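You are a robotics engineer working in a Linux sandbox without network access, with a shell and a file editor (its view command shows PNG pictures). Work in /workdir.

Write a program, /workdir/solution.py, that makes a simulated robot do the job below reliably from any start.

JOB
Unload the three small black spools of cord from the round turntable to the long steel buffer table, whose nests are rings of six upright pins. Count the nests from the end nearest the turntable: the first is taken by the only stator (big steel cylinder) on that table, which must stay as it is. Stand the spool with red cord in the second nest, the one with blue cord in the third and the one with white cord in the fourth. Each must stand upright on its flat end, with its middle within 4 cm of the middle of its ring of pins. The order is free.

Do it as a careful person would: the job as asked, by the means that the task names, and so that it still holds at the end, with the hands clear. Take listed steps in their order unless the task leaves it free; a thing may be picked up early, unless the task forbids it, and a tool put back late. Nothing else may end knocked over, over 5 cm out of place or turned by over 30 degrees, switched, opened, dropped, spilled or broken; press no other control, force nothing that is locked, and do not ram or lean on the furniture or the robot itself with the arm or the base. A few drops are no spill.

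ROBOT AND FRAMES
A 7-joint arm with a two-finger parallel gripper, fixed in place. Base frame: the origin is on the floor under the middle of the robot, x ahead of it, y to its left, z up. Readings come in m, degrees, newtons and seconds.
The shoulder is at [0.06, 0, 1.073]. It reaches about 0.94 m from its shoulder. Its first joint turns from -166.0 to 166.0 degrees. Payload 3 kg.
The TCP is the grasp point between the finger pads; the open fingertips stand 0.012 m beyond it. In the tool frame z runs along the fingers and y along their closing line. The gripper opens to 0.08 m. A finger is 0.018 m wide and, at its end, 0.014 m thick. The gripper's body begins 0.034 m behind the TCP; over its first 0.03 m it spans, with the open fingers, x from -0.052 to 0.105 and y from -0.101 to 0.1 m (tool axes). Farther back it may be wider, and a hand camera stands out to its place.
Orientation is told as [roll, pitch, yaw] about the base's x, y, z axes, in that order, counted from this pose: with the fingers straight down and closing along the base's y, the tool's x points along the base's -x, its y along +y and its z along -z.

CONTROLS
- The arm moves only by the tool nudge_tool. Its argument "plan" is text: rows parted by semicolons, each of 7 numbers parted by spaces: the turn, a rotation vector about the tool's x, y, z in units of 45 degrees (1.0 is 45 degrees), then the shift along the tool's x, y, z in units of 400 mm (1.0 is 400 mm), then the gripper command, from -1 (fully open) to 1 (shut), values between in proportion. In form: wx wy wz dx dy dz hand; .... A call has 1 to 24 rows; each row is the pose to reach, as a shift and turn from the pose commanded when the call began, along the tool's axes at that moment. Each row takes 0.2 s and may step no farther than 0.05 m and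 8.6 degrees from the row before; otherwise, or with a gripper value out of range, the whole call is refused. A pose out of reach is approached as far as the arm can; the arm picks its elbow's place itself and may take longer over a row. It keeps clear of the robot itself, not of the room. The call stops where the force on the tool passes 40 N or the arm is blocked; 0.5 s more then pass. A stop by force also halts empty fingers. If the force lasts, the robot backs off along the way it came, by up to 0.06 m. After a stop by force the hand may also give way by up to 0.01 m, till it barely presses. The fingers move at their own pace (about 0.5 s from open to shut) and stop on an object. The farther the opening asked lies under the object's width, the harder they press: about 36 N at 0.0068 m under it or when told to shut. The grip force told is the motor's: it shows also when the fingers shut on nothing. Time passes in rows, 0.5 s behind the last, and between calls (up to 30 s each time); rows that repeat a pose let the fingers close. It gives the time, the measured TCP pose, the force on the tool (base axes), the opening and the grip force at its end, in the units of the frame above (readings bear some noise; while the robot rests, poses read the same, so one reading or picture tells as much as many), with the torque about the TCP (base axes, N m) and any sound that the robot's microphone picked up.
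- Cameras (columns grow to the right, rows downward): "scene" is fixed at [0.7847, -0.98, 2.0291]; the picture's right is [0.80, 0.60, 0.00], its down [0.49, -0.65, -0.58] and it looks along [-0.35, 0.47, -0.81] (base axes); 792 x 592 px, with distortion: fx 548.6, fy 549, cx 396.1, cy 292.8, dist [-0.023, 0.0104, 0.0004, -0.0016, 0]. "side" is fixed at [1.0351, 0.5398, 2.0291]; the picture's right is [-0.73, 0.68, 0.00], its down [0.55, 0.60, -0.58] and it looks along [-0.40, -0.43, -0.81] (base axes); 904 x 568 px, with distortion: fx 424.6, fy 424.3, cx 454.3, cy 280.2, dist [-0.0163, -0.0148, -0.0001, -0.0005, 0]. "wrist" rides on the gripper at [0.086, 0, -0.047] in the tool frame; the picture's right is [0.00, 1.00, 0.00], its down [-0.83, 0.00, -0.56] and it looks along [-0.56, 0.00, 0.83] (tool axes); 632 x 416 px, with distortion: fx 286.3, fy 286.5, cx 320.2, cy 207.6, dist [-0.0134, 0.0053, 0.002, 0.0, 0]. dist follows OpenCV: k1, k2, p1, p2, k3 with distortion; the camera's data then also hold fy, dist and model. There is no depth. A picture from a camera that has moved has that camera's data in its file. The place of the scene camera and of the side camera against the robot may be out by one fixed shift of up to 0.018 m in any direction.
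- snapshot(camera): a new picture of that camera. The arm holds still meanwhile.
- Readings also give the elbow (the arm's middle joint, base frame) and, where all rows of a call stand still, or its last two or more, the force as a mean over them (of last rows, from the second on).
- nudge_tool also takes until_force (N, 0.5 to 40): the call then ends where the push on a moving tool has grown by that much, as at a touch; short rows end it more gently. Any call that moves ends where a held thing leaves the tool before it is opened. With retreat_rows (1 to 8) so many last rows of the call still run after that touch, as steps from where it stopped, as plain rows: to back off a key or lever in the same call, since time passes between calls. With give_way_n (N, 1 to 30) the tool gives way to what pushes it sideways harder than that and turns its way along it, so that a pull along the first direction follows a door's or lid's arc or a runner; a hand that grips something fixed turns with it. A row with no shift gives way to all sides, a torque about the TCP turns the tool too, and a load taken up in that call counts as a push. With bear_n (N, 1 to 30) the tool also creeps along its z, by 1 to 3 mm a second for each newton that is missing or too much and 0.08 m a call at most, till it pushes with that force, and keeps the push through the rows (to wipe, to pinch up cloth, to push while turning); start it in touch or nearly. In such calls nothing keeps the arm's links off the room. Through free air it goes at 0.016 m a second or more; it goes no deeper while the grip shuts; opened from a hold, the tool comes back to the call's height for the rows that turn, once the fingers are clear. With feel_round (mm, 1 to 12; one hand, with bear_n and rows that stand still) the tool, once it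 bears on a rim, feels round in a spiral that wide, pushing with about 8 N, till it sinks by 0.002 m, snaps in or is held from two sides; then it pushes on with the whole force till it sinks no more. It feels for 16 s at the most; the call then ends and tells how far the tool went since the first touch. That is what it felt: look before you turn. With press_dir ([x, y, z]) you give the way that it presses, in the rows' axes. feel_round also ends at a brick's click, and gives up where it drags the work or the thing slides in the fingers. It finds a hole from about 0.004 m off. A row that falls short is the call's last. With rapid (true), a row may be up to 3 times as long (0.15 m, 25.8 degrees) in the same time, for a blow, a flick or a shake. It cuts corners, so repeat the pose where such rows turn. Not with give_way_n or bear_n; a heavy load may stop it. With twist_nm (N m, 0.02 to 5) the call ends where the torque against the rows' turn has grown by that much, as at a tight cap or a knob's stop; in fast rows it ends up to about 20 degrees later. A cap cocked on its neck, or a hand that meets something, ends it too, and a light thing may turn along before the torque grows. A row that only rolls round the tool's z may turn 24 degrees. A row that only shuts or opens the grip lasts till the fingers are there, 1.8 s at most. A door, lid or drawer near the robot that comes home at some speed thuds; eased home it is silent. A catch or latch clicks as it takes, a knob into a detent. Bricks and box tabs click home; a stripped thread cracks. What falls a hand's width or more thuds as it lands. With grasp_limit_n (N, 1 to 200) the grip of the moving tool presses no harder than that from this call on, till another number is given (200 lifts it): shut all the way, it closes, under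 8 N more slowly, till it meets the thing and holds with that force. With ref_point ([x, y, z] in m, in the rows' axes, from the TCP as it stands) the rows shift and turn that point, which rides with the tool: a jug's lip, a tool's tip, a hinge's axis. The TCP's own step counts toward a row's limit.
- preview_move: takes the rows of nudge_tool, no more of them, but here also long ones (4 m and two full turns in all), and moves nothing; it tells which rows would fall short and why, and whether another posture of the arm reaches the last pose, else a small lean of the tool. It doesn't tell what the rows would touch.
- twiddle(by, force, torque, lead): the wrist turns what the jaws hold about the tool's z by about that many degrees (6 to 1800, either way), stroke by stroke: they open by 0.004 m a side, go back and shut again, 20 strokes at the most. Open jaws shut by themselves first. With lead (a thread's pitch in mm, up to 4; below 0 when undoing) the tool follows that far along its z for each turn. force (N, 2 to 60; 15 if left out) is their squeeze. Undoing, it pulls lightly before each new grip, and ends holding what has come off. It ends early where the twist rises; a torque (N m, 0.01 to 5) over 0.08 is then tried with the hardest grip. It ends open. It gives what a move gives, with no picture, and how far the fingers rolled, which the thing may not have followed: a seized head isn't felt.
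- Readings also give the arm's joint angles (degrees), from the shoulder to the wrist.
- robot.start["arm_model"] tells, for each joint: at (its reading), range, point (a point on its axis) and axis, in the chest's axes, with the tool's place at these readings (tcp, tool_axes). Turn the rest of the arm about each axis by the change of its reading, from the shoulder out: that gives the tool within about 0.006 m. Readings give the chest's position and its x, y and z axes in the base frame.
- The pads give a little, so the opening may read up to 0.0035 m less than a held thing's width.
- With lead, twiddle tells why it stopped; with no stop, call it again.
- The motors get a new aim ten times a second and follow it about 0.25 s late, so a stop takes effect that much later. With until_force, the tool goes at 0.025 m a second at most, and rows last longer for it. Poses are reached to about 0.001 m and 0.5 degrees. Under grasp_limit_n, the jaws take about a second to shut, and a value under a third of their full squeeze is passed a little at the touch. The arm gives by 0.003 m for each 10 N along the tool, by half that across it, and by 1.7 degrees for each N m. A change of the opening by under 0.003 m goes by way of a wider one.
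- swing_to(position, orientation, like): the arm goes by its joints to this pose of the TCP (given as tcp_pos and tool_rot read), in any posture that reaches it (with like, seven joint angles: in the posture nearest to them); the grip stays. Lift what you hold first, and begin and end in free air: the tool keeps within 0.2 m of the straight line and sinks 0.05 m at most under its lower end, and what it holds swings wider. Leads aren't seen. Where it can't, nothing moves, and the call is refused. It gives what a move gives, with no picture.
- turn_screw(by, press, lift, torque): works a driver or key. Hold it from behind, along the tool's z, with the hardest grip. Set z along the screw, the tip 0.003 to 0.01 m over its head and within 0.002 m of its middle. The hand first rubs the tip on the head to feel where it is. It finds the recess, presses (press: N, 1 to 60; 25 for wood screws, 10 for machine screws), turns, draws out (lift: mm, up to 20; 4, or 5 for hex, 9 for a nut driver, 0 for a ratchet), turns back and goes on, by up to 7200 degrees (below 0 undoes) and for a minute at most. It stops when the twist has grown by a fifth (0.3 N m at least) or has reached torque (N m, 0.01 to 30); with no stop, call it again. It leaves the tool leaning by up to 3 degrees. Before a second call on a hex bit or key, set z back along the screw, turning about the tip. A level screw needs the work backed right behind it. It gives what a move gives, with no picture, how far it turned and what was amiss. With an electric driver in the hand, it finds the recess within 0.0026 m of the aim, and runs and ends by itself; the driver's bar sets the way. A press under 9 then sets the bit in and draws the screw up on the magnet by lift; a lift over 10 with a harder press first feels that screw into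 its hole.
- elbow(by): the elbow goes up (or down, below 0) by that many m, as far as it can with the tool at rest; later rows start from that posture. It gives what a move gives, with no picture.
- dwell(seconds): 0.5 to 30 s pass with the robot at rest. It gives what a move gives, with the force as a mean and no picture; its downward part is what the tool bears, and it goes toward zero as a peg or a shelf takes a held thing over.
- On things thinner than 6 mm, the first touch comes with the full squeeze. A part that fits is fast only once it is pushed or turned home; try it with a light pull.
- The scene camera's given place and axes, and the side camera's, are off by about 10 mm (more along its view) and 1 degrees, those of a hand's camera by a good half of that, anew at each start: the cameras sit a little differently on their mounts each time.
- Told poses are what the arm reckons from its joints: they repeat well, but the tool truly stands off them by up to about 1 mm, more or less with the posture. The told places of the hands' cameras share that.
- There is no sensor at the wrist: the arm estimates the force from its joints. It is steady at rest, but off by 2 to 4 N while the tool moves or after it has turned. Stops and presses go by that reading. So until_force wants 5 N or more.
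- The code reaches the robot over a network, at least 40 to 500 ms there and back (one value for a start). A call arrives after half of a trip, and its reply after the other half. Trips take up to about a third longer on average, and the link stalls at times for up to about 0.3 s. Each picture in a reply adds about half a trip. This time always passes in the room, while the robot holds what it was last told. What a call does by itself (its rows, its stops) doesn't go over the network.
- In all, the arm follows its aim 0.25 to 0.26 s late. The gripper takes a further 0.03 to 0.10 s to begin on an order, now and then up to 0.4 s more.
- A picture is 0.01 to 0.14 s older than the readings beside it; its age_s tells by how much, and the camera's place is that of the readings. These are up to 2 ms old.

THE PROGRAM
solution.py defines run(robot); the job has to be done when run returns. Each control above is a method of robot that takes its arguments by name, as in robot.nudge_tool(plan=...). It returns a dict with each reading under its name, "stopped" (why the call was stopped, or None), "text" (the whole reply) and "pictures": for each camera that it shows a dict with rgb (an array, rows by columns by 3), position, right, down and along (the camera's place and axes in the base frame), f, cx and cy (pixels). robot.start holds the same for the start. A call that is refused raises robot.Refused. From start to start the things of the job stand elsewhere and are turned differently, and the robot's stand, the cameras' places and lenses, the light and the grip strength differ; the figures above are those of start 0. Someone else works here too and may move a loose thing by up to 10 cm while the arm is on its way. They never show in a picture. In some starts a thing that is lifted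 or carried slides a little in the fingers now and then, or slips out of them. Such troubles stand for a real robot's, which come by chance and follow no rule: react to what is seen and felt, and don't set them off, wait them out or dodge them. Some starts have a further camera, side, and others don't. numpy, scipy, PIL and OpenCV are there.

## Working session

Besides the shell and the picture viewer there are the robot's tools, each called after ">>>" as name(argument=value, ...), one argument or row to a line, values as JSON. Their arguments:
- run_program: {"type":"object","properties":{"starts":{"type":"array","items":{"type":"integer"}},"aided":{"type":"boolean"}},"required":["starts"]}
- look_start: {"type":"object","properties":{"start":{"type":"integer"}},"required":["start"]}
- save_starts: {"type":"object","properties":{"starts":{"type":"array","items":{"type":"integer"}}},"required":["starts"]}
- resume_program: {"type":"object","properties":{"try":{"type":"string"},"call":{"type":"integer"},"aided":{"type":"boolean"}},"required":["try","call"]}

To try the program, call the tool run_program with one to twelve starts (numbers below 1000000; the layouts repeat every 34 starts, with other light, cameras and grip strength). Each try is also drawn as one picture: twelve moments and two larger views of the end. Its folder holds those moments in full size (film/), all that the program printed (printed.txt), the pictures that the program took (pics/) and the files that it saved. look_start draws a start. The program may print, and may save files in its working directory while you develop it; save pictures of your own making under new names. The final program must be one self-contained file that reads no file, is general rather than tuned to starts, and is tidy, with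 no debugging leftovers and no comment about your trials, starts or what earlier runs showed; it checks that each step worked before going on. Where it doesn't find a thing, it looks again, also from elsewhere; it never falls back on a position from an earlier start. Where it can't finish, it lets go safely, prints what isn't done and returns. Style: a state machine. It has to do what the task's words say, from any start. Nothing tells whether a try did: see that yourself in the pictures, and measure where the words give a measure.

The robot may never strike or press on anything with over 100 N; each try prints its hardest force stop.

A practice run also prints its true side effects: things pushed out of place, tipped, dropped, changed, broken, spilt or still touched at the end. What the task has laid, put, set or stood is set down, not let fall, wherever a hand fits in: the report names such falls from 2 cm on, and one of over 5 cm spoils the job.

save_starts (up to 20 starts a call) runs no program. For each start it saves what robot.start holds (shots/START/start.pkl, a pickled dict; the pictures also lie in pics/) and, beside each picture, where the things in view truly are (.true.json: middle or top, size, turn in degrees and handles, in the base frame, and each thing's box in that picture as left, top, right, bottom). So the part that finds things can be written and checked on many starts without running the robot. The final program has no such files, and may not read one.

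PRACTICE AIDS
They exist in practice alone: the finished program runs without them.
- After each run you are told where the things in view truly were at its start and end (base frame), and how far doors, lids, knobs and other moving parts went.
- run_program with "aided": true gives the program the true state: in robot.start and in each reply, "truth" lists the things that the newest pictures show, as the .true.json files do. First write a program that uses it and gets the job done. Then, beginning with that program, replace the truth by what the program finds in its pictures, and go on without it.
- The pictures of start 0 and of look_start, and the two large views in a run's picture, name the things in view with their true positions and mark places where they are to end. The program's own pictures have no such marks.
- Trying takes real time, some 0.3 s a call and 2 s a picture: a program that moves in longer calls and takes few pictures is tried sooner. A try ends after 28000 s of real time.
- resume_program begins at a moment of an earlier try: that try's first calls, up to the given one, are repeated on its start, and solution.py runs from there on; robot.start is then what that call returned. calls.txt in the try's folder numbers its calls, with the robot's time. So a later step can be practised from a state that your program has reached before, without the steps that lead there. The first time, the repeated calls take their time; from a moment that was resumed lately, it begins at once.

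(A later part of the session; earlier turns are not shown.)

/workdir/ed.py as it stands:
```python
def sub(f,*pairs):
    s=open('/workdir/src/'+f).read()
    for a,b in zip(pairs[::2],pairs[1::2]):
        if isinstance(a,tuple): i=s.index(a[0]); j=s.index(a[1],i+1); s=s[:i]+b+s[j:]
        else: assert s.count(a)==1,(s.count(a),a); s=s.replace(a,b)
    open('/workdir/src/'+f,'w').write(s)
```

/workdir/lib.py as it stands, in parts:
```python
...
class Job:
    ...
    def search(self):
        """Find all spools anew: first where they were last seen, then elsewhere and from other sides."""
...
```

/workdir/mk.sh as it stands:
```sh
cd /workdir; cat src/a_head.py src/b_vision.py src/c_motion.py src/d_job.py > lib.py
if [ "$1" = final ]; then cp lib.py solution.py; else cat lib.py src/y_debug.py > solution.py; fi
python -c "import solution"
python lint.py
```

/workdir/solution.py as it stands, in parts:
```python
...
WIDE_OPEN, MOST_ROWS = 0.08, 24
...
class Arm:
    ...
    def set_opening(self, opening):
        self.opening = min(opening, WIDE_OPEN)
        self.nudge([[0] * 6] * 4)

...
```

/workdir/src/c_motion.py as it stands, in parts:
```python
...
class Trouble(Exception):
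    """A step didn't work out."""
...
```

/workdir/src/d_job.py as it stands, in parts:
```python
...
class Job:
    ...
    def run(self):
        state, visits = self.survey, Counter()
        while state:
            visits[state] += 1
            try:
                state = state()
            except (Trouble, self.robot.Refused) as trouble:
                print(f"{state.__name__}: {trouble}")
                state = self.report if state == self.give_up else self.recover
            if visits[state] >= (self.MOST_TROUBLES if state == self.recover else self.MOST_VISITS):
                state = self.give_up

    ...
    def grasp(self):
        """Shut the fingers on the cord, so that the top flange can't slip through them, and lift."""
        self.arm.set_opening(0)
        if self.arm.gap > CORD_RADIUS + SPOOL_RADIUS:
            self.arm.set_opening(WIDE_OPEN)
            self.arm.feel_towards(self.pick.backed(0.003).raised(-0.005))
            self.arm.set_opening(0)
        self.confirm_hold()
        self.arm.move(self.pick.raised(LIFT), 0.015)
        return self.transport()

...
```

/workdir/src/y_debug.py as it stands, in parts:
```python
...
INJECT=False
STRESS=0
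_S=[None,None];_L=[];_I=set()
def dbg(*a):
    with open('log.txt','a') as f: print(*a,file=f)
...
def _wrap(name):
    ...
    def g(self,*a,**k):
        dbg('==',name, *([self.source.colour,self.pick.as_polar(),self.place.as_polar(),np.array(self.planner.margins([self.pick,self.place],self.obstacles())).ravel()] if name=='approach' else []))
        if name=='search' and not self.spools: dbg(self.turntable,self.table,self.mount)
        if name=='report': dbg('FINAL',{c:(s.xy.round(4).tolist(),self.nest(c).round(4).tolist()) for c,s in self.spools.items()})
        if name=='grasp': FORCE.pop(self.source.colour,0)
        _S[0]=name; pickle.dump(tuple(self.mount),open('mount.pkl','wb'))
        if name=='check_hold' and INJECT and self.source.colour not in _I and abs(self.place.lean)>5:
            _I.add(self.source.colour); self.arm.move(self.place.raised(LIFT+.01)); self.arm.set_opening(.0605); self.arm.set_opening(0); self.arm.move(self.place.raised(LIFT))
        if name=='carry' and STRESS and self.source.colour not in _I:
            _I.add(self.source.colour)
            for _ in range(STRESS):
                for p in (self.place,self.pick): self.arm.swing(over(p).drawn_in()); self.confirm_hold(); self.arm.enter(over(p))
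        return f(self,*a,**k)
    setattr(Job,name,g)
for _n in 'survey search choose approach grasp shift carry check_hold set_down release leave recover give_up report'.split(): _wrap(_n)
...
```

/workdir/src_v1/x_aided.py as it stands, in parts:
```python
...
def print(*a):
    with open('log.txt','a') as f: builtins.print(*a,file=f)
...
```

```bash
cd /workdir && python - <<'E'
import glob,re,ast,numpy as np
for d in sorted(glob.glob('/workdir/runs/02[12]*')):
    for l in open(d+'/log.txt'):
        if l.startswith('=='): st=l.split()[1]
        if ' F [' in l:
            F=np.linalg.norm(ast.literal_eval(re.search(r' F (\[.*?\])',l).group(1)))
            if F>7.5: print(d[-3:],st,l[:170].rstrip())
E
grep -h -i -E "sound|heard|thud" runs/02[12]*/log.txt | cut -c1-300 | head; grep -A14 "approach red" runs/022_start205/log.txt | cut -c1-150 | head -30
```

```text
204 approach    53 swing 121.3 [0.4016, 0.3077, 1.4223] [0.1, 10.1, -132.4] F [-7.4, -3.0, -3.3] gap 0.08 0.1 [38.4, -13.7, 2.5, 83.3, 1.7, 100.3, -186.3]
204 approach    54 nudge 124.9 [0.5659, 0.4554, 0.9936] [0.0, 9.7, -132.9] F [-7.7, -1.6, 0.3] gap 0.08 0.0 [40.9, 22.4, 1.1, 102.3, 0.6, 45.5, -185.6]
204 approach    56 nudge 126.9 [0.5807, 0.4754, 0.9302] [0.1, 10.2, -132.4] F [-7.2, -2.5, -2.0] gap 0.08 0.0 [40.5, 31.2, 2.0, 98.6, -0.2, 40.1, -185.3]
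204 approach    58 nudge 128.7 [0.5881, 0.4836, 0.899] [0.0, 9.9, -132.5] F [-7.2, -2.8, -0.6] gap 0.08 0.2 [41.6, 35.8, 0.9, 95.8, 0.7, 38.5, -185.8]
204 search    112 swing 252.9 [0.2926, -0.3967, 1.4221] [0.0, 0.1, -59.5] F [8.6, 4.2, 1.0] gap 0.08 0.1 [-48.8, -4.7, -9.9, 70.0, -0.8, 114.6, 0.6]
204 search    114 swing 255.4 [0.1462, -0.4515, 1.4224] [0.0, -0.2, -79.1] F [8.2, 3.5, 0.0] gap 0.08 0.1 [-70.8, -4.9, -7.5, 70.4, -0.7, 114.2, 0.4]
206 carry    32 swing 54.8 [0.2102, -0.4349, 1.4216] [0.1, -0.1, -80.9] F [-1.3, -1.3, -7.9] gap 0.0575 43.3 [-61.6, -4.8, -8.5, 70.4, -0.7, 114.2, 10.5]
210 approach    51 swing 95.9 [0.0701, 0.4597, 1.4224] [0.2, 9.9, -101.8] F [2.1, 5.0, 6.1] gap 0.0796 0.1 [85.0, -13.3, 3.7, 82.7, -1.1, 100.8, -169.8]
210 approach    52 nudge 99.3 [0.0756, 0.734, 0.9941] [-0.1, 10.0, -102.1] F [1.8, 5.2, 6.0] gap 0.0796 0.1 [86.7, 31.8, 3.0, 87.4, -4.4, 51.1, -166.4]
210 approach    54 nudge 101.0 [0.0791, 0.756, 0.9312] [-0.1, 10.0, -101.6] F [2.7, 5.4, 6.7] gap 0.0796 0.0 [87.5, 40.4, 1.8, 82.7, -3.9, 47.2, -167.3]
210 approach    56 nudge 102.4 [0.0803, 0.7665, 0.8982] [-0.1, 9.9, -101.6] F [1.9, 3.5, 6.4] gap 0.0796 0.1 [87.1, 45.1, 2.2, 79.6, -4.4, 45.7, -167.1]
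210 search    132 swing 260.0 [0.0183, -0.3978, 1.4217] [-0.2, 0.2, -95.9] F [0.8, -4.7, -6.2] gap 0.08 0.0 [-95.8, -15.7, -0.1, 82.1, -0.2, 113.9, -0.1]
214 carry    71 swing 152.6 [0.2277, -0.3927, 1.4223] [0.1, -10.0, -77.8] F [10.0, 1.1, -0.8] gap 0.0575 20.6 [-65.6, -19.0, -0.1, 88.4, -2.1, 100.9, 11.5]
214 carry    72 nudge 154.9 [0.2289, -0.3926, 1.1936] [-0.1, -9.8, -77.8] F [9.2, 2.8, -0.4] gap 0.0575 21.0 [-65.2, -30.0, -0.6, 132.9, -2.6, 67.6, 12.9]
214 carry    73 nudge 157.1 [0.238, -0.4379, 1.0891] [-0.1, -10.3, -78.1] F [10.3, 3.0, -1.9] gap 0.0575 20.7 [-64.9, -18.9, -2.3, 139.0, -3.6, 49.8, 13.0]
214 approach    85 swing 192.2 [0.5034, -0.0081, 1.4218] [0.2, 10.2, 80.8] F [-11.2, -2.0, -2.4] gap 0.0801 0.1 [3.4, -6.5, 0.9, 72.4, -10.9, 116.3, -81.1]
214 approach    87 nudge 198.2 [0.2627, 0.4116, 1.4232] [0.1, 30.0, -123.3] F [-12.0, -2.6, -1.5] gap 0.0801 0.1 [47.2, -28.9, 11.9, 104.7, 4.6, 73.6, -177.7]
214 approach    88 nudge 199.3 [0.2562, 0.416, 1.4213] [0.1, 30.0, -120.1] F [-11.7, -2.9, -0.7] gap 0.0801 0.0 [48.4, -28.8, 11.5, 105.0, 5.6, 73.3, -180.1]
214 approach    89 nudge 203.1 [0.4015, 0.7289, 0.9956] [-0.1, 30.0, -120.8] F [-10.7, -2.6, -1.6] gap 0.0801 0.1 [53.7, 38.8, 14.0, 84.6, -21.5, 28.8, -160.7]
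214 approach    91 nudge 205.4 [0.4159, 0.7538, 0.9339] [-0.1, 29.8, -120.3] F [-10.0, -2.7, 0.3] gap 0.0801 0.0 [55.0, 49.7, 13.1, 75.0, -23.1, 27.7, -161.0]
214 approach    93 nudge 207.5 [0.422, 0.7654, 0.9036] [0.3, 30.0, -120.5] F [-10.2, -2.4, -3.0] gap 0.0801 0.0 [57.5, 55.0, 10.2, 69.7, -21.3, 27.0, -161.7]
214 carry    123 swing 277.8 [0.0332, -0.4599, 1.4225] [-0.1, 0.0, -83.5] F [9.5, 1.2, -0.4] gap 0.0577 20.7 [-80.8, -4.6, -11.4, 69.9, -1.1, 114.6, -9.1]
214 carry    124 nudge 280.6 [0.0232, -0.6538, 1.2037] [0.0, 0.0, -82.9] F [8.2, 3.2, 1.2] gap 0.0577 21.1 [-81.7, 19.2, -14.7, 74.0, 4.7, 87.5, -13.0]
214 carry    125 nudge 282.8 [0.023, -0.6532, 1.0887] [0.0, 0.2, -83.4] F [10.1, 1.4, 1.5] gap 0.0577 21.2 [-80.1, 18.9, -15.3, 91.2, 5.2, 70.8, -13.0]
222 approach    45 swing 91.5 [0.4965, 0.1465, 1.4223] [-0.1, 4.8, 81.1] F [1.8, 0.2, -7.5] gap 0.0796 0.0 [8.5, -2.4, 11.7, 66.9, -4.3, 117.7, -62.8]
222 approach    47 nudge 98.7 [0.4202, 0.6979, 0.9918] [-0.1, 9.9, -112.1] F [2.9, 1.4, -8.6] gap 0.0796 0.0 [61.6, 43.0, 1.3, 68.9, 0.1, 58.2, -185.4]
222 approach    49 nudge 100.2 [0.4281, 0.7186, 0.9319] [-0.1, 10.0, -111.6] F [1.1, 0.9, -8.5] gap 0.0796 0.0 [62.8, 52.3, -0.2, 61.6, 1.5, 56.2, -186.4]
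222 approach    51 nudge 101.5 [0.431, 0.7296, 0.8987] [0.4, 9.8, -112.0] F [3.6, 0.9, -8.4] gap 0.0796 0.1 [63.1, 58.3, -0.2, 55.8, 0.7, 56.2, -185.3]
222 search    85 swing 175.0 [0.0785, -0.3619, 1.4216] [0.0, 0.1, -87.1] F [-1.0, -0.8, 9.9] gap 0.0796 0.0 [-83.7, -22.0, -2.2, 87.9, -0.9, 114.2, 1.1]
224 approach    77 nudge 177.3 [0.4135, 0.7126, 0.9936] [-0.3, 35.1, -148.8] F [-6.5, -1.2, 5.2] gap 0.0799 0.0 [52.0, 38.5, 17.2, 84.3, -50.4, 37.2, -112.8]
224 approach    81 nudge 181.2 [0.4564, 0.7363, 0.9041] [0.2, 35.0, -149.0] F [-6.3, -0.9, 4.4] gap 0.0799 0.1 [53.5, 54.1, 14.2, 70.2, -52.4, 35.1, -113.6]
== approach red [56.585   0.5785  0.854   0.      0.    ] [-42.8282   0.5345   1.054  -40.       0.    ] [ 0.041   0.029   0.2288  0.2347 52.7036 51.3
   44 nudge 87.7 [0.1932, -0.4392, 1.4227] [0.1, 0.0, -82.9] F [1.9, -0.7, 0.2] gap 0.08 0.1 [-65.1, -4.8, -7.3, 70.1, -0.6, 114.6, 10.3]  
   45 swing 90.4 [0.5143, -0.0655, 1.4228] [-0.1, 0.0, -13.2] F [1.2, -1.1, -1.4] gap 0.08 0.0 [-18.3, -4.7, 9.2, 70.0, 0.7, 114.7, 4.3]  
   46 swing 93.4 [0.3134, 0.3845, 1.4219] [-0.2, 0.0, 56.7] F [0.7, -0.4, -1.8] gap 0.08 0.0 [53.4, -4.6, 3.0, 70.0, 0.0, 114.5, -0.3]  
   47 nudge 96.7 [0.3774, 0.4831, 1.0037] [-0.1, 0.1, 56.6] F [0.7, -0.1, -2.5] gap 0.08 0.1 [50.6, 9.3, 6.3, 117.1, -1.4, 53.7, 1.1]  
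   48 snapshot # 14
   found [(None, [0.3794, 0.4837], 0.97)]
   49 nudge 98.5 [0.3796, 0.4838, 0.9371] [0.4, 0.0, 56.6] F [2.3, -1.9, -0.3] gap 0.08 0.1 [54.2, 15.0, 2.3, 119.9, -0.3, 45.1, 0.1]  
   50 snapshot # 15
   found [(None, [0.3796, 0.4839], 1.0)]
   51 nudge 100.2 [0.3794, 0.484, 0.9015] [-0.1, 0.0, 56.6] F [1.6, -2.8, -1.3] gap 0.08 0.1 [54.3, 18.6, 2.3, 120.7, -1.3, 40.6, 0.9]  
   52 snapshot # 16
   found [(None, [0.3828, 0.4805], 0.57)]
== search
   53 nudge 102.3 [0.3767, 0.4829, 1.0043] [-0.1, -0.1, 56.6] F [0.4, -3.7, -2.0] gap 0.08 0.1 [53.5, 9.0, 3.4, 117.3, -0.8, 53.6, 0.7]  
--
== approach red [ 46.7089   0.5779   0.854  -20.       0.    ] [-42.8282   0.5345   1.054  -40.       0.    ] [ 0.0275  0.029   0.2293  0.2347 52.5804
   60 swing 117.6 [0.4502, -0.0908, 1.4223] [-0.2, 0.2, -22.9] F [0.8, -3.0, -0.3] gap 0.08 0.1 [-13.6, -15.5, 0.4, 81.7, -0.1, 114.0, 9.7]  
   61 swing 120.2 [0.3749, 0.3347, 1.4222] [-0.1, -0.1, 26.7] F [0.1, -1.5, -1.3] gap 0.08 0.0 [42.3, -4.7, 4.1, 70.2, 0.2, 114.5, 19.7]  
   62 nudge 123.5 [0.4556, 0.4213, 1.0039] [0.0, -0.1, 26.7] F [2.0, -0.7, 0.5] gap 0.08 0.1 [45.6, 9.1, 1.3, 117.2, -0.3, 53.6, 20.4]  
   63 snapshot # 19
   found [(None, [0.457, 0.4216], 0.93)]
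   64 nudge 125.3 [0.4562, 0.421, 0.9365] [-0.1, -0.1, 26.7] F [1.1, -0.9, -0.8] gap 0.08 0.0 [45.2, 14.9, 1.6, 120.3, -0.7, 44.8, 20.6]  
   65 snapshot # 20
   found [(None, [0.4571, 0.4212], 0.99)]
   66 nudge 127.2 [0.4576, 0.4211, 0.9017] [0.4, 0.2, 26.6] F [2.5, -1.0, -1.6] gap 0.08 0.0 [44.8, 18.5, 1.8, 120.8, -0.3, 40.7, 20.1]  
   67 snapshot # 21
   found [(None, [0.4572, 0.4215], 0.96)]
   68 nudge 130.5 [0.4576, 0.4219, 0.8542] [-0.3, 0.3, 26.7] F [-1.9, -0.1, 1.0] gap 0.08 0.1 [45.1, 24.1, 1.6, 120.7, -1.4, 35.6, 21.1]  
== grasp
```

```bash
cd /workdir && python - <<'E'
from ed import sub
sub('d_job.py',"except (Trouble, self.robot.Refused) as trouble:","except (Trouble, self.robot.Refused, ValueError, cv2.error) as trouble:")
sub('y_debug.py',"""        return f(self,*a,**k)
    setattr""","""        r=f(self,*a,**k)
        key=(name,self.source and self.source.colour)
        if key in FAULTS: FAULTS.remove(key); raise Trouble('injected')
        return r
    setattr""","STRESS=0\n","STRESS=0\nFAULTS=[('approach','red'),('carry','red'),('set_down','blue'),('shift','white'),('release','white')]\n")
E
sh mk.sh
```

```text
(no output)
```

>>> run_program(
  starts=[2,6,13],
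  aided=true,
)

```text
start 2: the program ran to its end; ended at 507 s after 253 calls; force stops 0; side effects: none; picture: runs/023_start2/film.png
truly, at the start (base frame, m): lacing cord spool middle [0.484, 0.491, 0.839], turned 157.0 degrees; buffer table second nest top [0.454, -0.298, 1.0], turned 45.0 degrees; lacing cord spool middle [0.218, 0.566, 0.839], turned -164.0 degrees; buffer table third nest top [0.238, -0.514, 1.0], turned 45.0 degrees; lacing cord spool middle [0.467, 0.753, 0.839], turned -95.0 degrees; buffer table fourth nest top [0.023, -0.73, 1.0], turned 45.0 degrees; stator middle [0.718, -0.195, 1.152], turned 61.0 degrees
truly, at the end (base frame, m): lacing cord spool middle [0.451, -0.29, 1.039], turned 2.0 degrees; buffer table second nest top [0.454, -0.298, 1.0], turned 45.0 degrees; lacing cord spool middle [0.236, -0.507, 1.039], turned 30.0 degrees; buffer table third nest top [0.238, -0.514, 1.0], turned 45.0 degrees; lacing cord spool middle [0.022, -0.725, 1.039], turned 35.0 degrees; buffer table fourth nest top [0.023, -0.73, 1.0], turned 45.0 degrees; stator middle [0.718, -0.195, 1.152], turned 61.0 degrees
truly, parts that move: rotary table turns from 0 (shut) to 360 (open) degrees: 0 at the start, 0 to 0 on the way, -0 at the end
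set_down: injected
approach: injected
carry: injected
shift: injected
release: injected
Done: all three spools stand in their nests.

start 6: the program ran to its end; ended at 559 s after 237 calls; force stops 0; side effects: none; picture: runs/023_start6/film.png
truly, at the start (base frame, m): lacing cord spool middle [0.411, 0.514, 0.839], turned 89.0 degrees; buffer table second nest top [0.419, -0.263, 1.0], turned 45.0 degrees; lacing cord spool middle [0.084, 0.781, 0.839], turned 120.0 degrees; buffer table third nest top [0.203, -0.479, 1.0], turned 45.0 degrees; lacing cord spool middle [0.435, 0.776, 0.839], turned -156.0 degrees; buffer table fourth nest top [-0.013, -0.694, 1.0], turned 45.0 degrees; stator middle [0.634, -0.047, 1.152], turned 33.0 degrees
truly, at the end (base frame, m): lacing cord spool middle [0.422, -0.258, 1.039], turned 6.0 degrees; buffer table second nest top [0.419, -0.263, 1.0], turned 45.0 degrees; lacing cord spool middle [0.207, -0.474, 1.039], turned -76.0 degrees; buffer table third nest top [0.203, -0.479, 1.0], turned 45.0 degrees; lacing cord spool middle [-0.01, -0.691, 1.039], turned -26.0 degrees; buffer table fourth nest top [-0.013, -0.694, 1.0], turned 45.0 degrees; stator middle [0.634, -0.047, 1.152], turned 33.0 degrees
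truly, parts that move: rotary table turns from 0 (shut) to 360 (open) degrees: 0 at the start, 0 to 0 on the way, -0 at the end
The red spool is not where it was seen; looking again.
approach: injected
carry: injected
set_down: injected
shift: injected
release: injected
Done: all three spools stand in their nests.

start 13: the program ran to its end; ended at 485 s after 245 calls; force stops 0; side effects: none; picture: runs/023_start13/film.png
truly, at the start (base frame, m): lacing cord spool middle [0.477, 0.505, 0.839], turned 51.0 degrees; buffer table second nest top [0.454, -0.298, 1.0], turned 45.0 degrees; lacing cord spool middle [0.192, 0.612, 0.839], turned 83.0 degrees; buffer table third nest top [0.238, -0.514, 1.0], turned 45.0 degrees; lacing cord spool middle [0.45, 0.779, 0.839], turned 135.0 degrees; buffer table fourth nest top [0.023, -0.73, 1.0], turned 45.0 degrees; stator middle [0.631, -0.155, 1.152], turned 36.0 degrees
truly, at the end (base frame, m): lacing cord spool middle [0.447, -0.292, 1.039], turned 35.0 degrees; buffer table second nest top [0.454, -0.298, 1.0], turned 45.0 degrees; lacing cord spool middle [0.229, -0.509, 1.039], turned -87.0 degrees; buffer table third nest top [0.238, -0.514, 1.0], turned 45.0 degrees; lacing cord spool middle [0.007, -0.728, 1.039], turned -62.0 degrees; buffer table fourth nest top [0.023, -0.73, 1.0], turned 45.0 degrees; stator middle [0.631, -0.155, 1.152], turned 36.0 degrees
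truly, parts that move: rotary table turns from 0 (shut) to 360 (open) degrees: -0 at the start, -0 to -0 on the way, -0 at the end
set_down: injected
approach: injected
carry: injected
shift: injected
release: injected
Done: all three spools stand in their nests.
```

```bash
cd /workdir && python - <<'E'
from ed import sub
sub('d_job.py',"""        self.arm.set_opening(WIDE_OPEN)
        return self.leave
""","""        self.arm.set_opening(WIDE_OPEN)
        if self.arm.gap < WIDE_OPEN - 0.004:
            raise Trouble("the fingers didn't open")
        return self.leave
""")
sub('y_debug.py',("FAULTS=[(","\n_S="),"FAULTS=[]")
E
sh mk.sh final; wc -l solution.py; grep -n -i -E "debug|open\(|pickle|truth|trial [0-9]|start [0-9]|todo|import " solution.py; tail -5 solution.py
```

```text
1041 solution.py
7:from collections import Counter, namedtuple
8:from itertools import combinations, product
10:import cv2
11:import numpy as np
12:from scipy import ndimage, optimize, signal
13:from scipy.spatial.transform import Rotation
            raise Trouble(f"the {self.source.colour} spool is not in the hand")


def run(robot):
    Job(robot).run()
```

>>> run_program(
  starts=[226],
)

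```text
start 226: the program ran to its end; ended at 289 s after 130 calls; force stops 0; side effects: none; picture: runs/024_start226/film.png
truly, at the start (base frame, m): lacing cord spool middle [0.396, 0.594, 0.839], turned 45.0 degrees; buffer table second nest top [0.419, -0.263, 1.0], turned 45.0 degrees; lacing cord spool middle [0.163, 0.696, 0.839], turned -76.0 degrees; buffer table third nest top [0.203, -0.479, 1.0], turned 45.0 degrees; lacing cord spool middle [0.427, 0.794, 0.839], turned 40.0 degrees; buffer table fourth nest top [-0.013, -0.694, 1.0], turned 45.0 degrees; stator middle [0.539, 0.018, 1.152], turned 117.0 degrees
truly, at the end (base frame, m): lacing cord spool middle [0.421, -0.26, 1.039], turned -41.0 degrees; buffer table second nest top [0.419, -0.263, 1.0], turned 45.0 degrees; lacing cord spool middle [0.203, -0.475, 1.039], turned 120.0 degrees; buffer table third nest top [0.203, -0.479, 1.0], turned 45.0 degrees; lacing cord spool middle [-0.013, -0.69, 1.039], turned 174.0 degrees; buffer table fourth nest top [-0.013, -0.694, 1.0], turned 45.0 degrees; stator middle [0.539, 0.018, 1.152], turned 117.0 degrees
truly, parts that move: rotary table turns from 0 (shut) to 360 (open) degrees: 0 at the start, 0 to 0 on the way, -0 at the end
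Done: all three spools stand in their nests.
```

>>> run_program(
  starts=[227,228,229,230,233,234,235,236,237,238,241,242],
)

```text
start 227: the program ran to its end; ended at 249 s after 130 calls; force stops 0; side effects: none; picture: runs/025_start227/film.png
truly, at the start (base frame, m): lacing cord spool middle [0.484, 0.584, 0.839], turned -133.0 degrees; buffer table second nest top [0.525, -0.299, 1.0], turned 45.0 degrees; lacing cord spool middle [0.235, 0.683, 0.839], turned 76.0 degrees; buffer table third nest top [0.309, -0.514, 1.0], turned 45.0 degrees; lacing cord spool middle [0.535, 0.741, 0.839], turned -56.0 degrees; buffer table fourth nest top [0.093, -0.73, 1.0], turned 45.0 degrees; stator middle [0.66, -0.115, 1.152], turned -167.0 degrees
truly, at the end (base frame, m): lacing cord spool middle [0.521, -0.292, 1.039], turned -79.0 degrees; buffer table second nest top [0.525, -0.299, 1.0], turned 45.0 degrees; lacing cord spool middle [0.307, -0.509, 1.039], turned -84.0 degrees; buffer table third nest top [0.309, -0.514, 1.0], turned 45.0 degrees; lacing cord spool middle [0.094, -0.726, 1.039], turned 89.0 degrees; buffer table fourth nest top [0.093, -0.73, 1.0], turned 45.0 degrees; stator middle [0.66, -0.115, 1.152], turned -167.0 degrees
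truly, parts that move: rotary table turns from 0 (shut) to 360 (open) degrees: 0 at the start, 0 to 0 on the way, 0 at the end
Done: all three spools stand in their nests.

start 228: the program ran to its end; ended at 247 s after 129 calls; force stops 0; side effects: none; picture: runs/025_start228/film.png
truly, at the start (base frame, m): lacing cord spool middle [0.474, 0.519, 0.839], turned -83.0 degrees; buffer table second nest top [0.525, -0.369, 1.0], turned 45.0 degrees; lacing cord spool middle [0.27, 0.511, 0.839], turned 82.0 degrees; buffer table third nest top [0.309, -0.585, 1.0], turned 45.0 degrees; lacing cord spool middle [0.494, 0.663, 0.839], turned 9.0 degrees; buffer table fourth nest top [0.093, -0.8, 1.0], turned 45.0 degrees; stator middle [0.666, -0.181, 1.152], turned -81.0 degrees
truly, at the end (base frame, m): lacing cord spool middle [0.522, -0.363, 1.039], turned -73.0 degrees; buffer table second nest top [0.525, -0.369, 1.0], turned 45.0 degrees; lacing cord spool middle [0.306, -0.58, 1.039], turned -73.0 degrees; buffer table third nest top [0.309, -0.585, 1.0], turned 45.0 degrees; lacing cord spool middle [0.092, -0.805, 1.039], turned -176.0 degrees; buffer table fourth nest top [0.093, -0.8, 1.0], turned 45.0 degrees; stator middle [0.666, -0.181, 1.152], turned -81.0 degrees
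truly, parts that move: rotary table turns from 0 (shut) to 360 (open) degrees: 0 at the start, 0 to 0 on the way, 0 at the end
The red spool is not where it was seen; looking again.
Done: all three spools stand in their nests.

start 229: the program ran to its end; ended at 289 s after 133 calls; force stops 0; side effects: none; picture: runs/025_start229/film.png
truly, at the start (base frame, m): lacing cord spool middle [0.48, 0.638, 0.839], turned 138.0 degrees; buffer table second nest top [0.489, -0.263, 1.0], turned 45.0 degrees; lacing cord spool middle [0.236, 0.74, 0.839], turned 143.0 degrees; buffer table third nest top [0.274, -0.479, 1.0], turned 45.0 degrees; lacing cord spool middle [0.51, 0.74, 0.839], turned -34.0 degrees; buffer table fourth nest top [0.058, -0.694, 1.0], turned 45.0 degrees; stator middle [0.622, 0.007, 1.152], turned 177.0 degrees
truly, at the end (base frame, m): lacing cord spool middle [0.486, -0.258, 1.039], turned 18.0 degrees; buffer table second nest top [0.489, -0.263, 1.0], turned 45.0 degrees; lacing cord spool middle [0.271, -0.475, 1.039], turned -10.0 degrees; buffer table third nest top [0.274, -0.479, 1.0], turned 45.0 degrees; lacing cord spool middle [0.055, -0.69, 1.039], turned 118.0 degrees; buffer table fourth nest top [0.058, -0.694, 1.0], turned 45.0 degrees; stator middle [0.622, 0.007, 1.152], turned 177.0 degrees
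truly, parts that move: rotary table turns from 0 (shut) to 360 (open) degrees: 0 at the start, 0 to 0 on the way, -0 at the end
Done: all three spools stand in their nests.

start 230: the program ran to its end; ended at 219 s after 107 calls; force stops 0; side effects: none; picture: runs/025_start230/film.png
truly, at the start (base frame, m): lacing cord spool middle [0.443, 0.461, 0.839], turned -126.0 degrees; buffer table second nest top [0.454, -0.369, 1.0], turned 45.0 degrees; lacing cord spool middle [0.255, 0.502, 0.839], turned -105.0 degrees; buffer table third nest top [0.238, -0.585, 1.0], turned 45.0 degrees; lacing cord spool middle [0.377, 0.592, 0.839], turned 48.0 degrees; buffer table fourth nest top [0.023, -0.8, 1.0], turned 45.0 degrees; stator middle [0.656, -0.071, 1.152], turned 88.0 degrees; short-lead varnished stator middle [0.654, 0.501, 0.948], turned -129.0 degrees
truly, at the end (base frame, m): lacing cord spool middle [0.453, -0.363, 1.039], turned 101.0 degrees; buffer table second nest top [0.454, -0.369, 1.0], turned 45.0 degrees; lacing cord spool middle [0.237, -0.579, 1.039], turned 103.0 degrees; buffer table third nest top [0.238, -0.585, 1.0], turned 45.0 degrees; lacing cord spool middle [0.023, -0.796, 1.039], turned -121.0 degrees; buffer table fourth nest top [0.023, -0.8, 1.0], turned 45.0 degrees; stator middle [0.656, -0.071, 1.152], turned 88.0 degrees
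truly, parts that move: rotary table turns from 0 (shut) to 360 (open) degrees: 0 at the start, 0 to 0 on the way, 0 at the end
Done: all three spools stand in their nests.

start 233: the program ran to its end; ended at 208 s after 111 calls; force stops 0; side effects: none; picture: runs/025_start233/film.png
truly, at the start (base frame, m): lacing cord spool middle [0.418, 0.596, 0.839], turned 74.0 degrees; buffer table second nest top [0.454, -0.298, 1.0], turned 45.0 degrees; lacing cord spool middle [0.208, 0.588, 0.839], turned 178.0 degrees; buffer table third nest top [0.238, -0.514, 1.0], turned 45.0 degrees; lacing cord spool middle [0.474, 0.718, 0.839], turned -113.0 degrees; buffer table fourth nest top [0.023, -0.73, 1.0], turned 45.0 degrees; stator middle [0.572, -0.009, 1.152], turned -156.0 degrees; short-lead varnished stator middle [0.654, 0.572, 0.948], turned -129.0 degrees
truly, at the end (base frame, m): lacing cord spool middle [0.458, -0.291, 1.039], turned -31.0 degrees; buffer table second nest top [0.454, -0.298, 1.0], turned 45.0 degrees; lacing cord spool middle [0.244, -0.509, 1.039], turned 23.0 degrees; buffer table third nest top [0.238, -0.514, 1.0], turned 45.0 degrees; lacing cord spool middle [0.03, -0.725, 1.039], turned 45.0 degrees; buffer table fourth nest top [0.023, -0.73, 1.0], turned 45.0 degrees; stator middle [0.572, -0.009, 1.152], turned -156.0 degrees
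truly, parts that move: rotary table turns from 0 (shut) to 360 (open) degrees: -0 at the start, -0 to -0 on the way, -0 at the end
Done: all three spools stand in their nests.

start 234: the program ran to its end; ended at 265 s after 140 calls; force stops 0; side effects: none; picture: runs/025_start234/film.png
truly, at the start (base frame, m): lacing cord spool middle [0.406, 0.66, 0.839], turned -5.0 degrees; buffer table second nest top [0.454, -0.228, 1.0], turned 45.0 degrees; lacing cord spool middle [0.182, 0.773, 0.839], turned 128.0 degrees; buffer table third nest top [0.238, -0.443, 1.0], turned 45.0 degrees; lacing cord spool middle [0.376, 0.781, 0.839], turned -39.0 degrees; buffer table fourth nest top [0.022, -0.659, 1.0], turned 45.0 degrees; stator middle [0.587, -0.039, 1.152], turned 78.0 degrees
truly, at the end (base frame, m): lacing cord spool middle [0.454, -0.226, 1.039], turned -33.0 degrees; buffer table second nest top [0.454, -0.228, 1.0], turned 45.0 degrees; lacing cord spool middle [0.238, -0.449, 1.039], turned -16.0 degrees; buffer table third nest top [0.238, -0.443, 1.0], turned 45.0 degrees; lacing cord spool middle [0.022, -0.655, 1.039], turned 92.0 degrees; buffer table fourth nest top [0.022, -0.659, 1.0], turned 45.0 degrees; stator middle [0.587, -0.039, 1.152], turned 78.0 degrees
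truly, parts that move: rotary table turns from 0 (shut) to 360 (open) degrees: 0 at the start, 0 to 0 on the way, 0 at the end
The red spool is not where it was seen; looking again.
The white spool has tilted in the fingers by 19 degrees.
Done: all three spools stand in their nests.

start 235: the program ran to its end; ended at 251 s after 110 calls; force stops 0; side effects: none; picture: runs/025_start235/film.png
truly, at the start (base frame, m): lacing cord spool middle [0.489, 0.345, 0.839], turned 76.0 degrees; buffer table second nest top [0.454, -0.369, 1.0], turned 45.0 degrees; lacing cord spool middle [0.195, 0.583, 0.839], turned -71.0 degrees; buffer table third nest top [0.238, -0.585, 1.0], turned 45.0 degrees; lacing cord spool middle [0.46, 0.688, 0.839], turned 17.0 degrees; buffer table fourth nest top [0.022, -0.8, 1.0], turned 45.0 degrees; stator middle [0.588, -0.084, 1.152], turned 43.0 degrees
truly, at the end (base frame, m): lacing cord spool middle [0.453, -0.364, 1.039], turned -46.0 degrees; buffer table second nest top [0.454, -0.369, 1.0], turned 45.0 degrees; lacing cord spool middle [0.237, -0.579, 1.039], turned 130.0 degrees; buffer table third nest top [0.238, -0.585, 1.0], turned 45.0 degrees; lacing cord spool middle [0.022, -0.796, 1.039], turned -165.0 degrees; buffer table fourth nest top [0.022, -0.8, 1.0], turned 45.0 degrees; stator middle [0.588, -0.084, 1.152], turned 43.0 degrees
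truly, parts that move: rotary table turns from 0 (shut) to 360 (open) degrees: 0 at the start, 0 to 0 on the way, 0 at the end
Done: all three spools stand in their nests.

start 236: the program ran to its end; ended at 196 s after 107 calls; force stops 0; side effects: none; picture: runs/025_start236/film.png
truly, at the start (base frame, m): lacing cord spool middle [0.438, 0.607, 0.839], turned -136.0 degrees; buffer table second nest top [0.454, -0.228, 1.0], turned 45.0 degrees; lacing cord spool middle [0.24, 0.682, 0.839], turned 149.0 degrees; buffer table third nest top [0.238, -0.443, 1.0], turned 45.0 degrees; lacing cord spool middle [0.399, 0.761, 0.839], turned 57.0 degrees; buffer table fourth nest top [0.023, -0.659, 1.0], turned 45.0 degrees; stator middle [0.669, -0.012, 1.152], turned 33.0 degrees
truly, at the end (base frame, m): lacing cord spool middle [0.453, -0.225, 1.039], turned 137.0 degrees; buffer table second nest top [0.454, -0.228, 1.0], turned 45.0 degrees; lacing cord spool middle [0.237, -0.44, 1.039], turned 46.0 degrees; buffer table third nest top [0.238, -0.443, 1.0], turned 45.0 degrees; lacing cord spool middle [0.016, -0.658, 1.039], turned -166.0 degrees; buffer table fourth nest top [0.023, -0.659, 1.0], turned 45.0 degrees; stator middle [0.669, -0.012, 1.152], turned 33.0 degrees
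truly, parts that move: rotary table turns from 0 (shut) to 360 (open) degrees: 0 at the start, 0 to 0 on the way, 0 at the end
Done: all three spools stand in their nests.

start 237: the program ran to its end; ended at 202 s after 110 calls; force stops 0; side effects: none; picture: runs/025_start237/film.png
truly, at the start (base frame, m): lacing cord spool middle [0.485, 0.496, 0.839], turned 176.0 degrees; buffer table second nest top [0.454, -0.228, 1.0], turned 45.0 degrees; lacing cord spool middle [0.186, 0.737, 0.839], turned -11.0 degrees; buffer table third nest top [0.238, -0.443, 1.0], turned 45.0 degrees; lacing cord spool middle [0.4, 0.761, 0.839], turned 121.0 degrees; buffer table fourth nest top [0.022, -0.659, 1.0], turned 45.0 degrees; stator middle [0.722, -0.114, 1.152], turned 179.0 degrees
truly, at the end (base frame, m): lacing cord spool middle [0.453, -0.222, 1.039], turned 108.0 degrees; buffer table second nest top [0.454, -0.228, 1.0], turned 45.0 degrees; lacing cord spool middle [0.239, -0.439, 1.039], turned -119.0 degrees; buffer table third nest top [0.238, -0.443, 1.0], turned 45.0 degrees; lacing cord spool middle [0.02, -0.662, 1.039], turned -93.0 degrees; buffer table fourth nest top [0.022, -0.659, 1.0], turned 45.0 degrees; stator middle [0.722, -0.114, 1.152], turned 179.0 degrees
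truly, parts that move: rotary table turns from 0 (shut) to 360 (open) degrees: 0 at the start, 0 to 0 on the way, -0 at the end
Done: all three spools stand in their nests.

start 238: the program ran to its end; ended at 236 s after 114 calls; force stops 0; side effects: none; picture: runs/025_start238/film.png
truly, at the start (base frame, m): lacing cord spool middle [0.682, 0.352, 0.839], turned 71.0 degrees; buffer table second nest top [0.666, -0.44, 1.0], turned 45.0 degrees; lacing cord spool middle [0.545, 0.468, 0.839], turned 67.0 degrees; buffer table third nest top [0.45, -0.656, 1.0], turned 45.0 degrees; lacing cord spool middle [0.728, 0.588, 0.839], turned 52.0 degrees; buffer table fourth nest top [0.235, -0.871, 1.0], turned 45.0 degrees; stator middle [0.841, -0.296, 1.152], turned 138.0 degrees
truly, at the end (base frame, m): lacing cord spool middle [0.657, -0.436, 1.039], turned 26.0 degrees; buffer table second nest top [0.666, -0.44, 1.0], turned 45.0 degrees; lacing cord spool middle [0.443, -0.659, 1.039], turned -60.0 degrees; buffer table third nest top [0.45, -0.656, 1.0], turned 45.0 degrees; lacing cord spool middle [0.226, -0.868, 1.039], turned -43.0 degrees; buffer table fourth nest top [0.235, -0.871, 1.0], turned 45.0 degrees; stator middle [0.841, -0.296, 1.152], turned 138.0 degrees
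truly, parts that move: rotary table turns from 0 (shut) to 360 (open) degrees: 0 at the start, 0 to 0 on the way, 0 at the end
The blue spool is not where it was seen; looking again.
Done: all three spools stand in their nests.

start 241: the program ran to its end; ended at 313 s after 144 calls; force stops 0; side effects: none; picture: runs/025_start241/film.png
truly, at the start (base frame, m): lacing cord spool middle [0.477, 0.577, 0.839], turned 80.0 degrees; buffer table second nest top [0.525, -0.299, 1.0], turned 45.0 degrees; lacing cord spool middle [0.217, 0.629, 0.839], turned 137.0 degrees; buffer table third nest top [0.309, -0.514, 1.0], turned 45.0 degrees; lacing cord spool middle [0.538, 0.734, 0.839], turned -79.0 degrees; buffer table fourth nest top [0.093, -0.73, 1.0], turned 45.0 degrees; stator middle [0.772, -0.146, 1.152], turned 176.0 degrees
truly, at the end (base frame, m): lacing cord spool middle [0.519, -0.295, 1.039], turned -39.0 degrees; buffer table second nest top [0.525, -0.299, 1.0], turned 45.0 degrees; lacing cord spool middle [0.303, -0.511, 1.039], turned -23.0 degrees; buffer table third nest top [0.309, -0.514, 1.0], turned 45.0 degrees; lacing cord spool middle [0.086, -0.726, 1.039], turned 67.0 degrees; buffer table fourth nest top [0.093, -0.73, 1.0], turned 45.0 degrees; stator middle [0.772, -0.146, 1.152], turned 176.0 degrees
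truly, parts that move: rotary table turns from 0 (shut) to 360 (open) degrees: -0 at the start, -0 to -0 on the way, 0 at the end
The red spool is not where it was seen; looking again.
Done: all three spools stand in their nests.

start 242: the program ran to its end; ended at 250 s after 129 calls; force stops 0; side effects: none; picture: runs/025_start242/film.png
truly, at the start (base frame, m): lacing cord spool middle [0.502, 0.488, 0.839], turned 45.0 degrees; buffer table second nest top [0.525, -0.369, 1.0], turned 45.0 degrees; lacing cord spool middle [0.401, 0.549, 0.839], turned -160.0 degrees; buffer table third nest top [0.309, -0.585, 1.0], turned 45.0 degrees; lacing cord spool middle [0.617, 0.668, 0.839], turned -135.0 degrees; buffer table fourth nest top [0.093, -0.8, 1.0], turned 45.0 degrees; stator middle [0.726, -0.065, 1.152], turned -118.0 degrees
truly, at the end (base frame, m): lacing cord spool middle [0.522, -0.364, 1.039], turned -51.0 degrees; buffer table second nest top [0.525, -0.369, 1.0], turned 45.0 degrees; lacing cord spool middle [0.306, -0.579, 1.039], turned 75.0 degrees; buffer table third nest top [0.309, -0.585, 1.0], turned 45.0 degrees; lacing cord spool middle [0.092, -0.795, 1.039], turned 66.0 degrees; buffer table fourth nest top [0.093, -0.8, 1.0], turned 45.0 degrees; stator middle [0.726, -0.065, 1.152], turned -118.0 degrees
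truly, parts that move: rotary table turns from 0 (shut) to 360 (open) degrees: 0 at the start, 0 to 0 on the way, -0 at the end
Done: all three spools stand in their nests.
```

```bash
cd /workdir && python - <<'E'
import glob,cv2,numpy as np
T=[]
for d in sorted(glob.glob('runs/02[45]_*')):
    im=cv2.imread(d+'/film.png')[600:,640:]
    im=cv2.resize(im,(480,300),interpolation=cv2.INTER_AREA); cv2.putText(im,d[-3:],(15,290),0,0.8,(0,255,255),2); T.append(im)
while len(T)%4: T.append(0*T[0])
cv2.imwrite('v/ends_final.png',np.vstack([np.hstack(T[i:i+4]) for i in range(0,len(T),4)]))
T=[]
for d in sorted(glob.glob('runs/02[45]_*')):
    f=sorted(glob.glob(d+'/film/*'))
    im=cv2.imread(d+'/film.png')[600:,:640]
    im=cv2.resize(im,(480,300),interpolation=cv2.INTER_AREA); cv2.putText(im,d[-3:],(15,290),0,0.8,(0,255,255),2); T.append(im)
while len(T)%4: T.append(0*T[0])
cv2.imwrite('v/ends_final2.png',np.vstack([np.hstack(T[i:i+4]) for i in range(0,len(T),4)]))
print(f)
E
```

```text
['runs/025_start242/film/00_0s.png', 'runs/025_start242/film/01_19s.png', 'runs/025_start242/film/02_32s.png', 'runs/025_start242/film/03_52s.png', 'runs/025_start242/film/04_73s.png', 'runs/025_start242/film/05_92s.png', 'runs/025_start242/film/06_106s.png', 'runs/025_start242/film/07_129s.png', 'runs/025_start242/film/08_161s.png', 'runs/025_start242/film/09_194s.png', 'runs/025_start242/film/10_216s.png', 'runs/025_start242/film/11_250s.png']
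```

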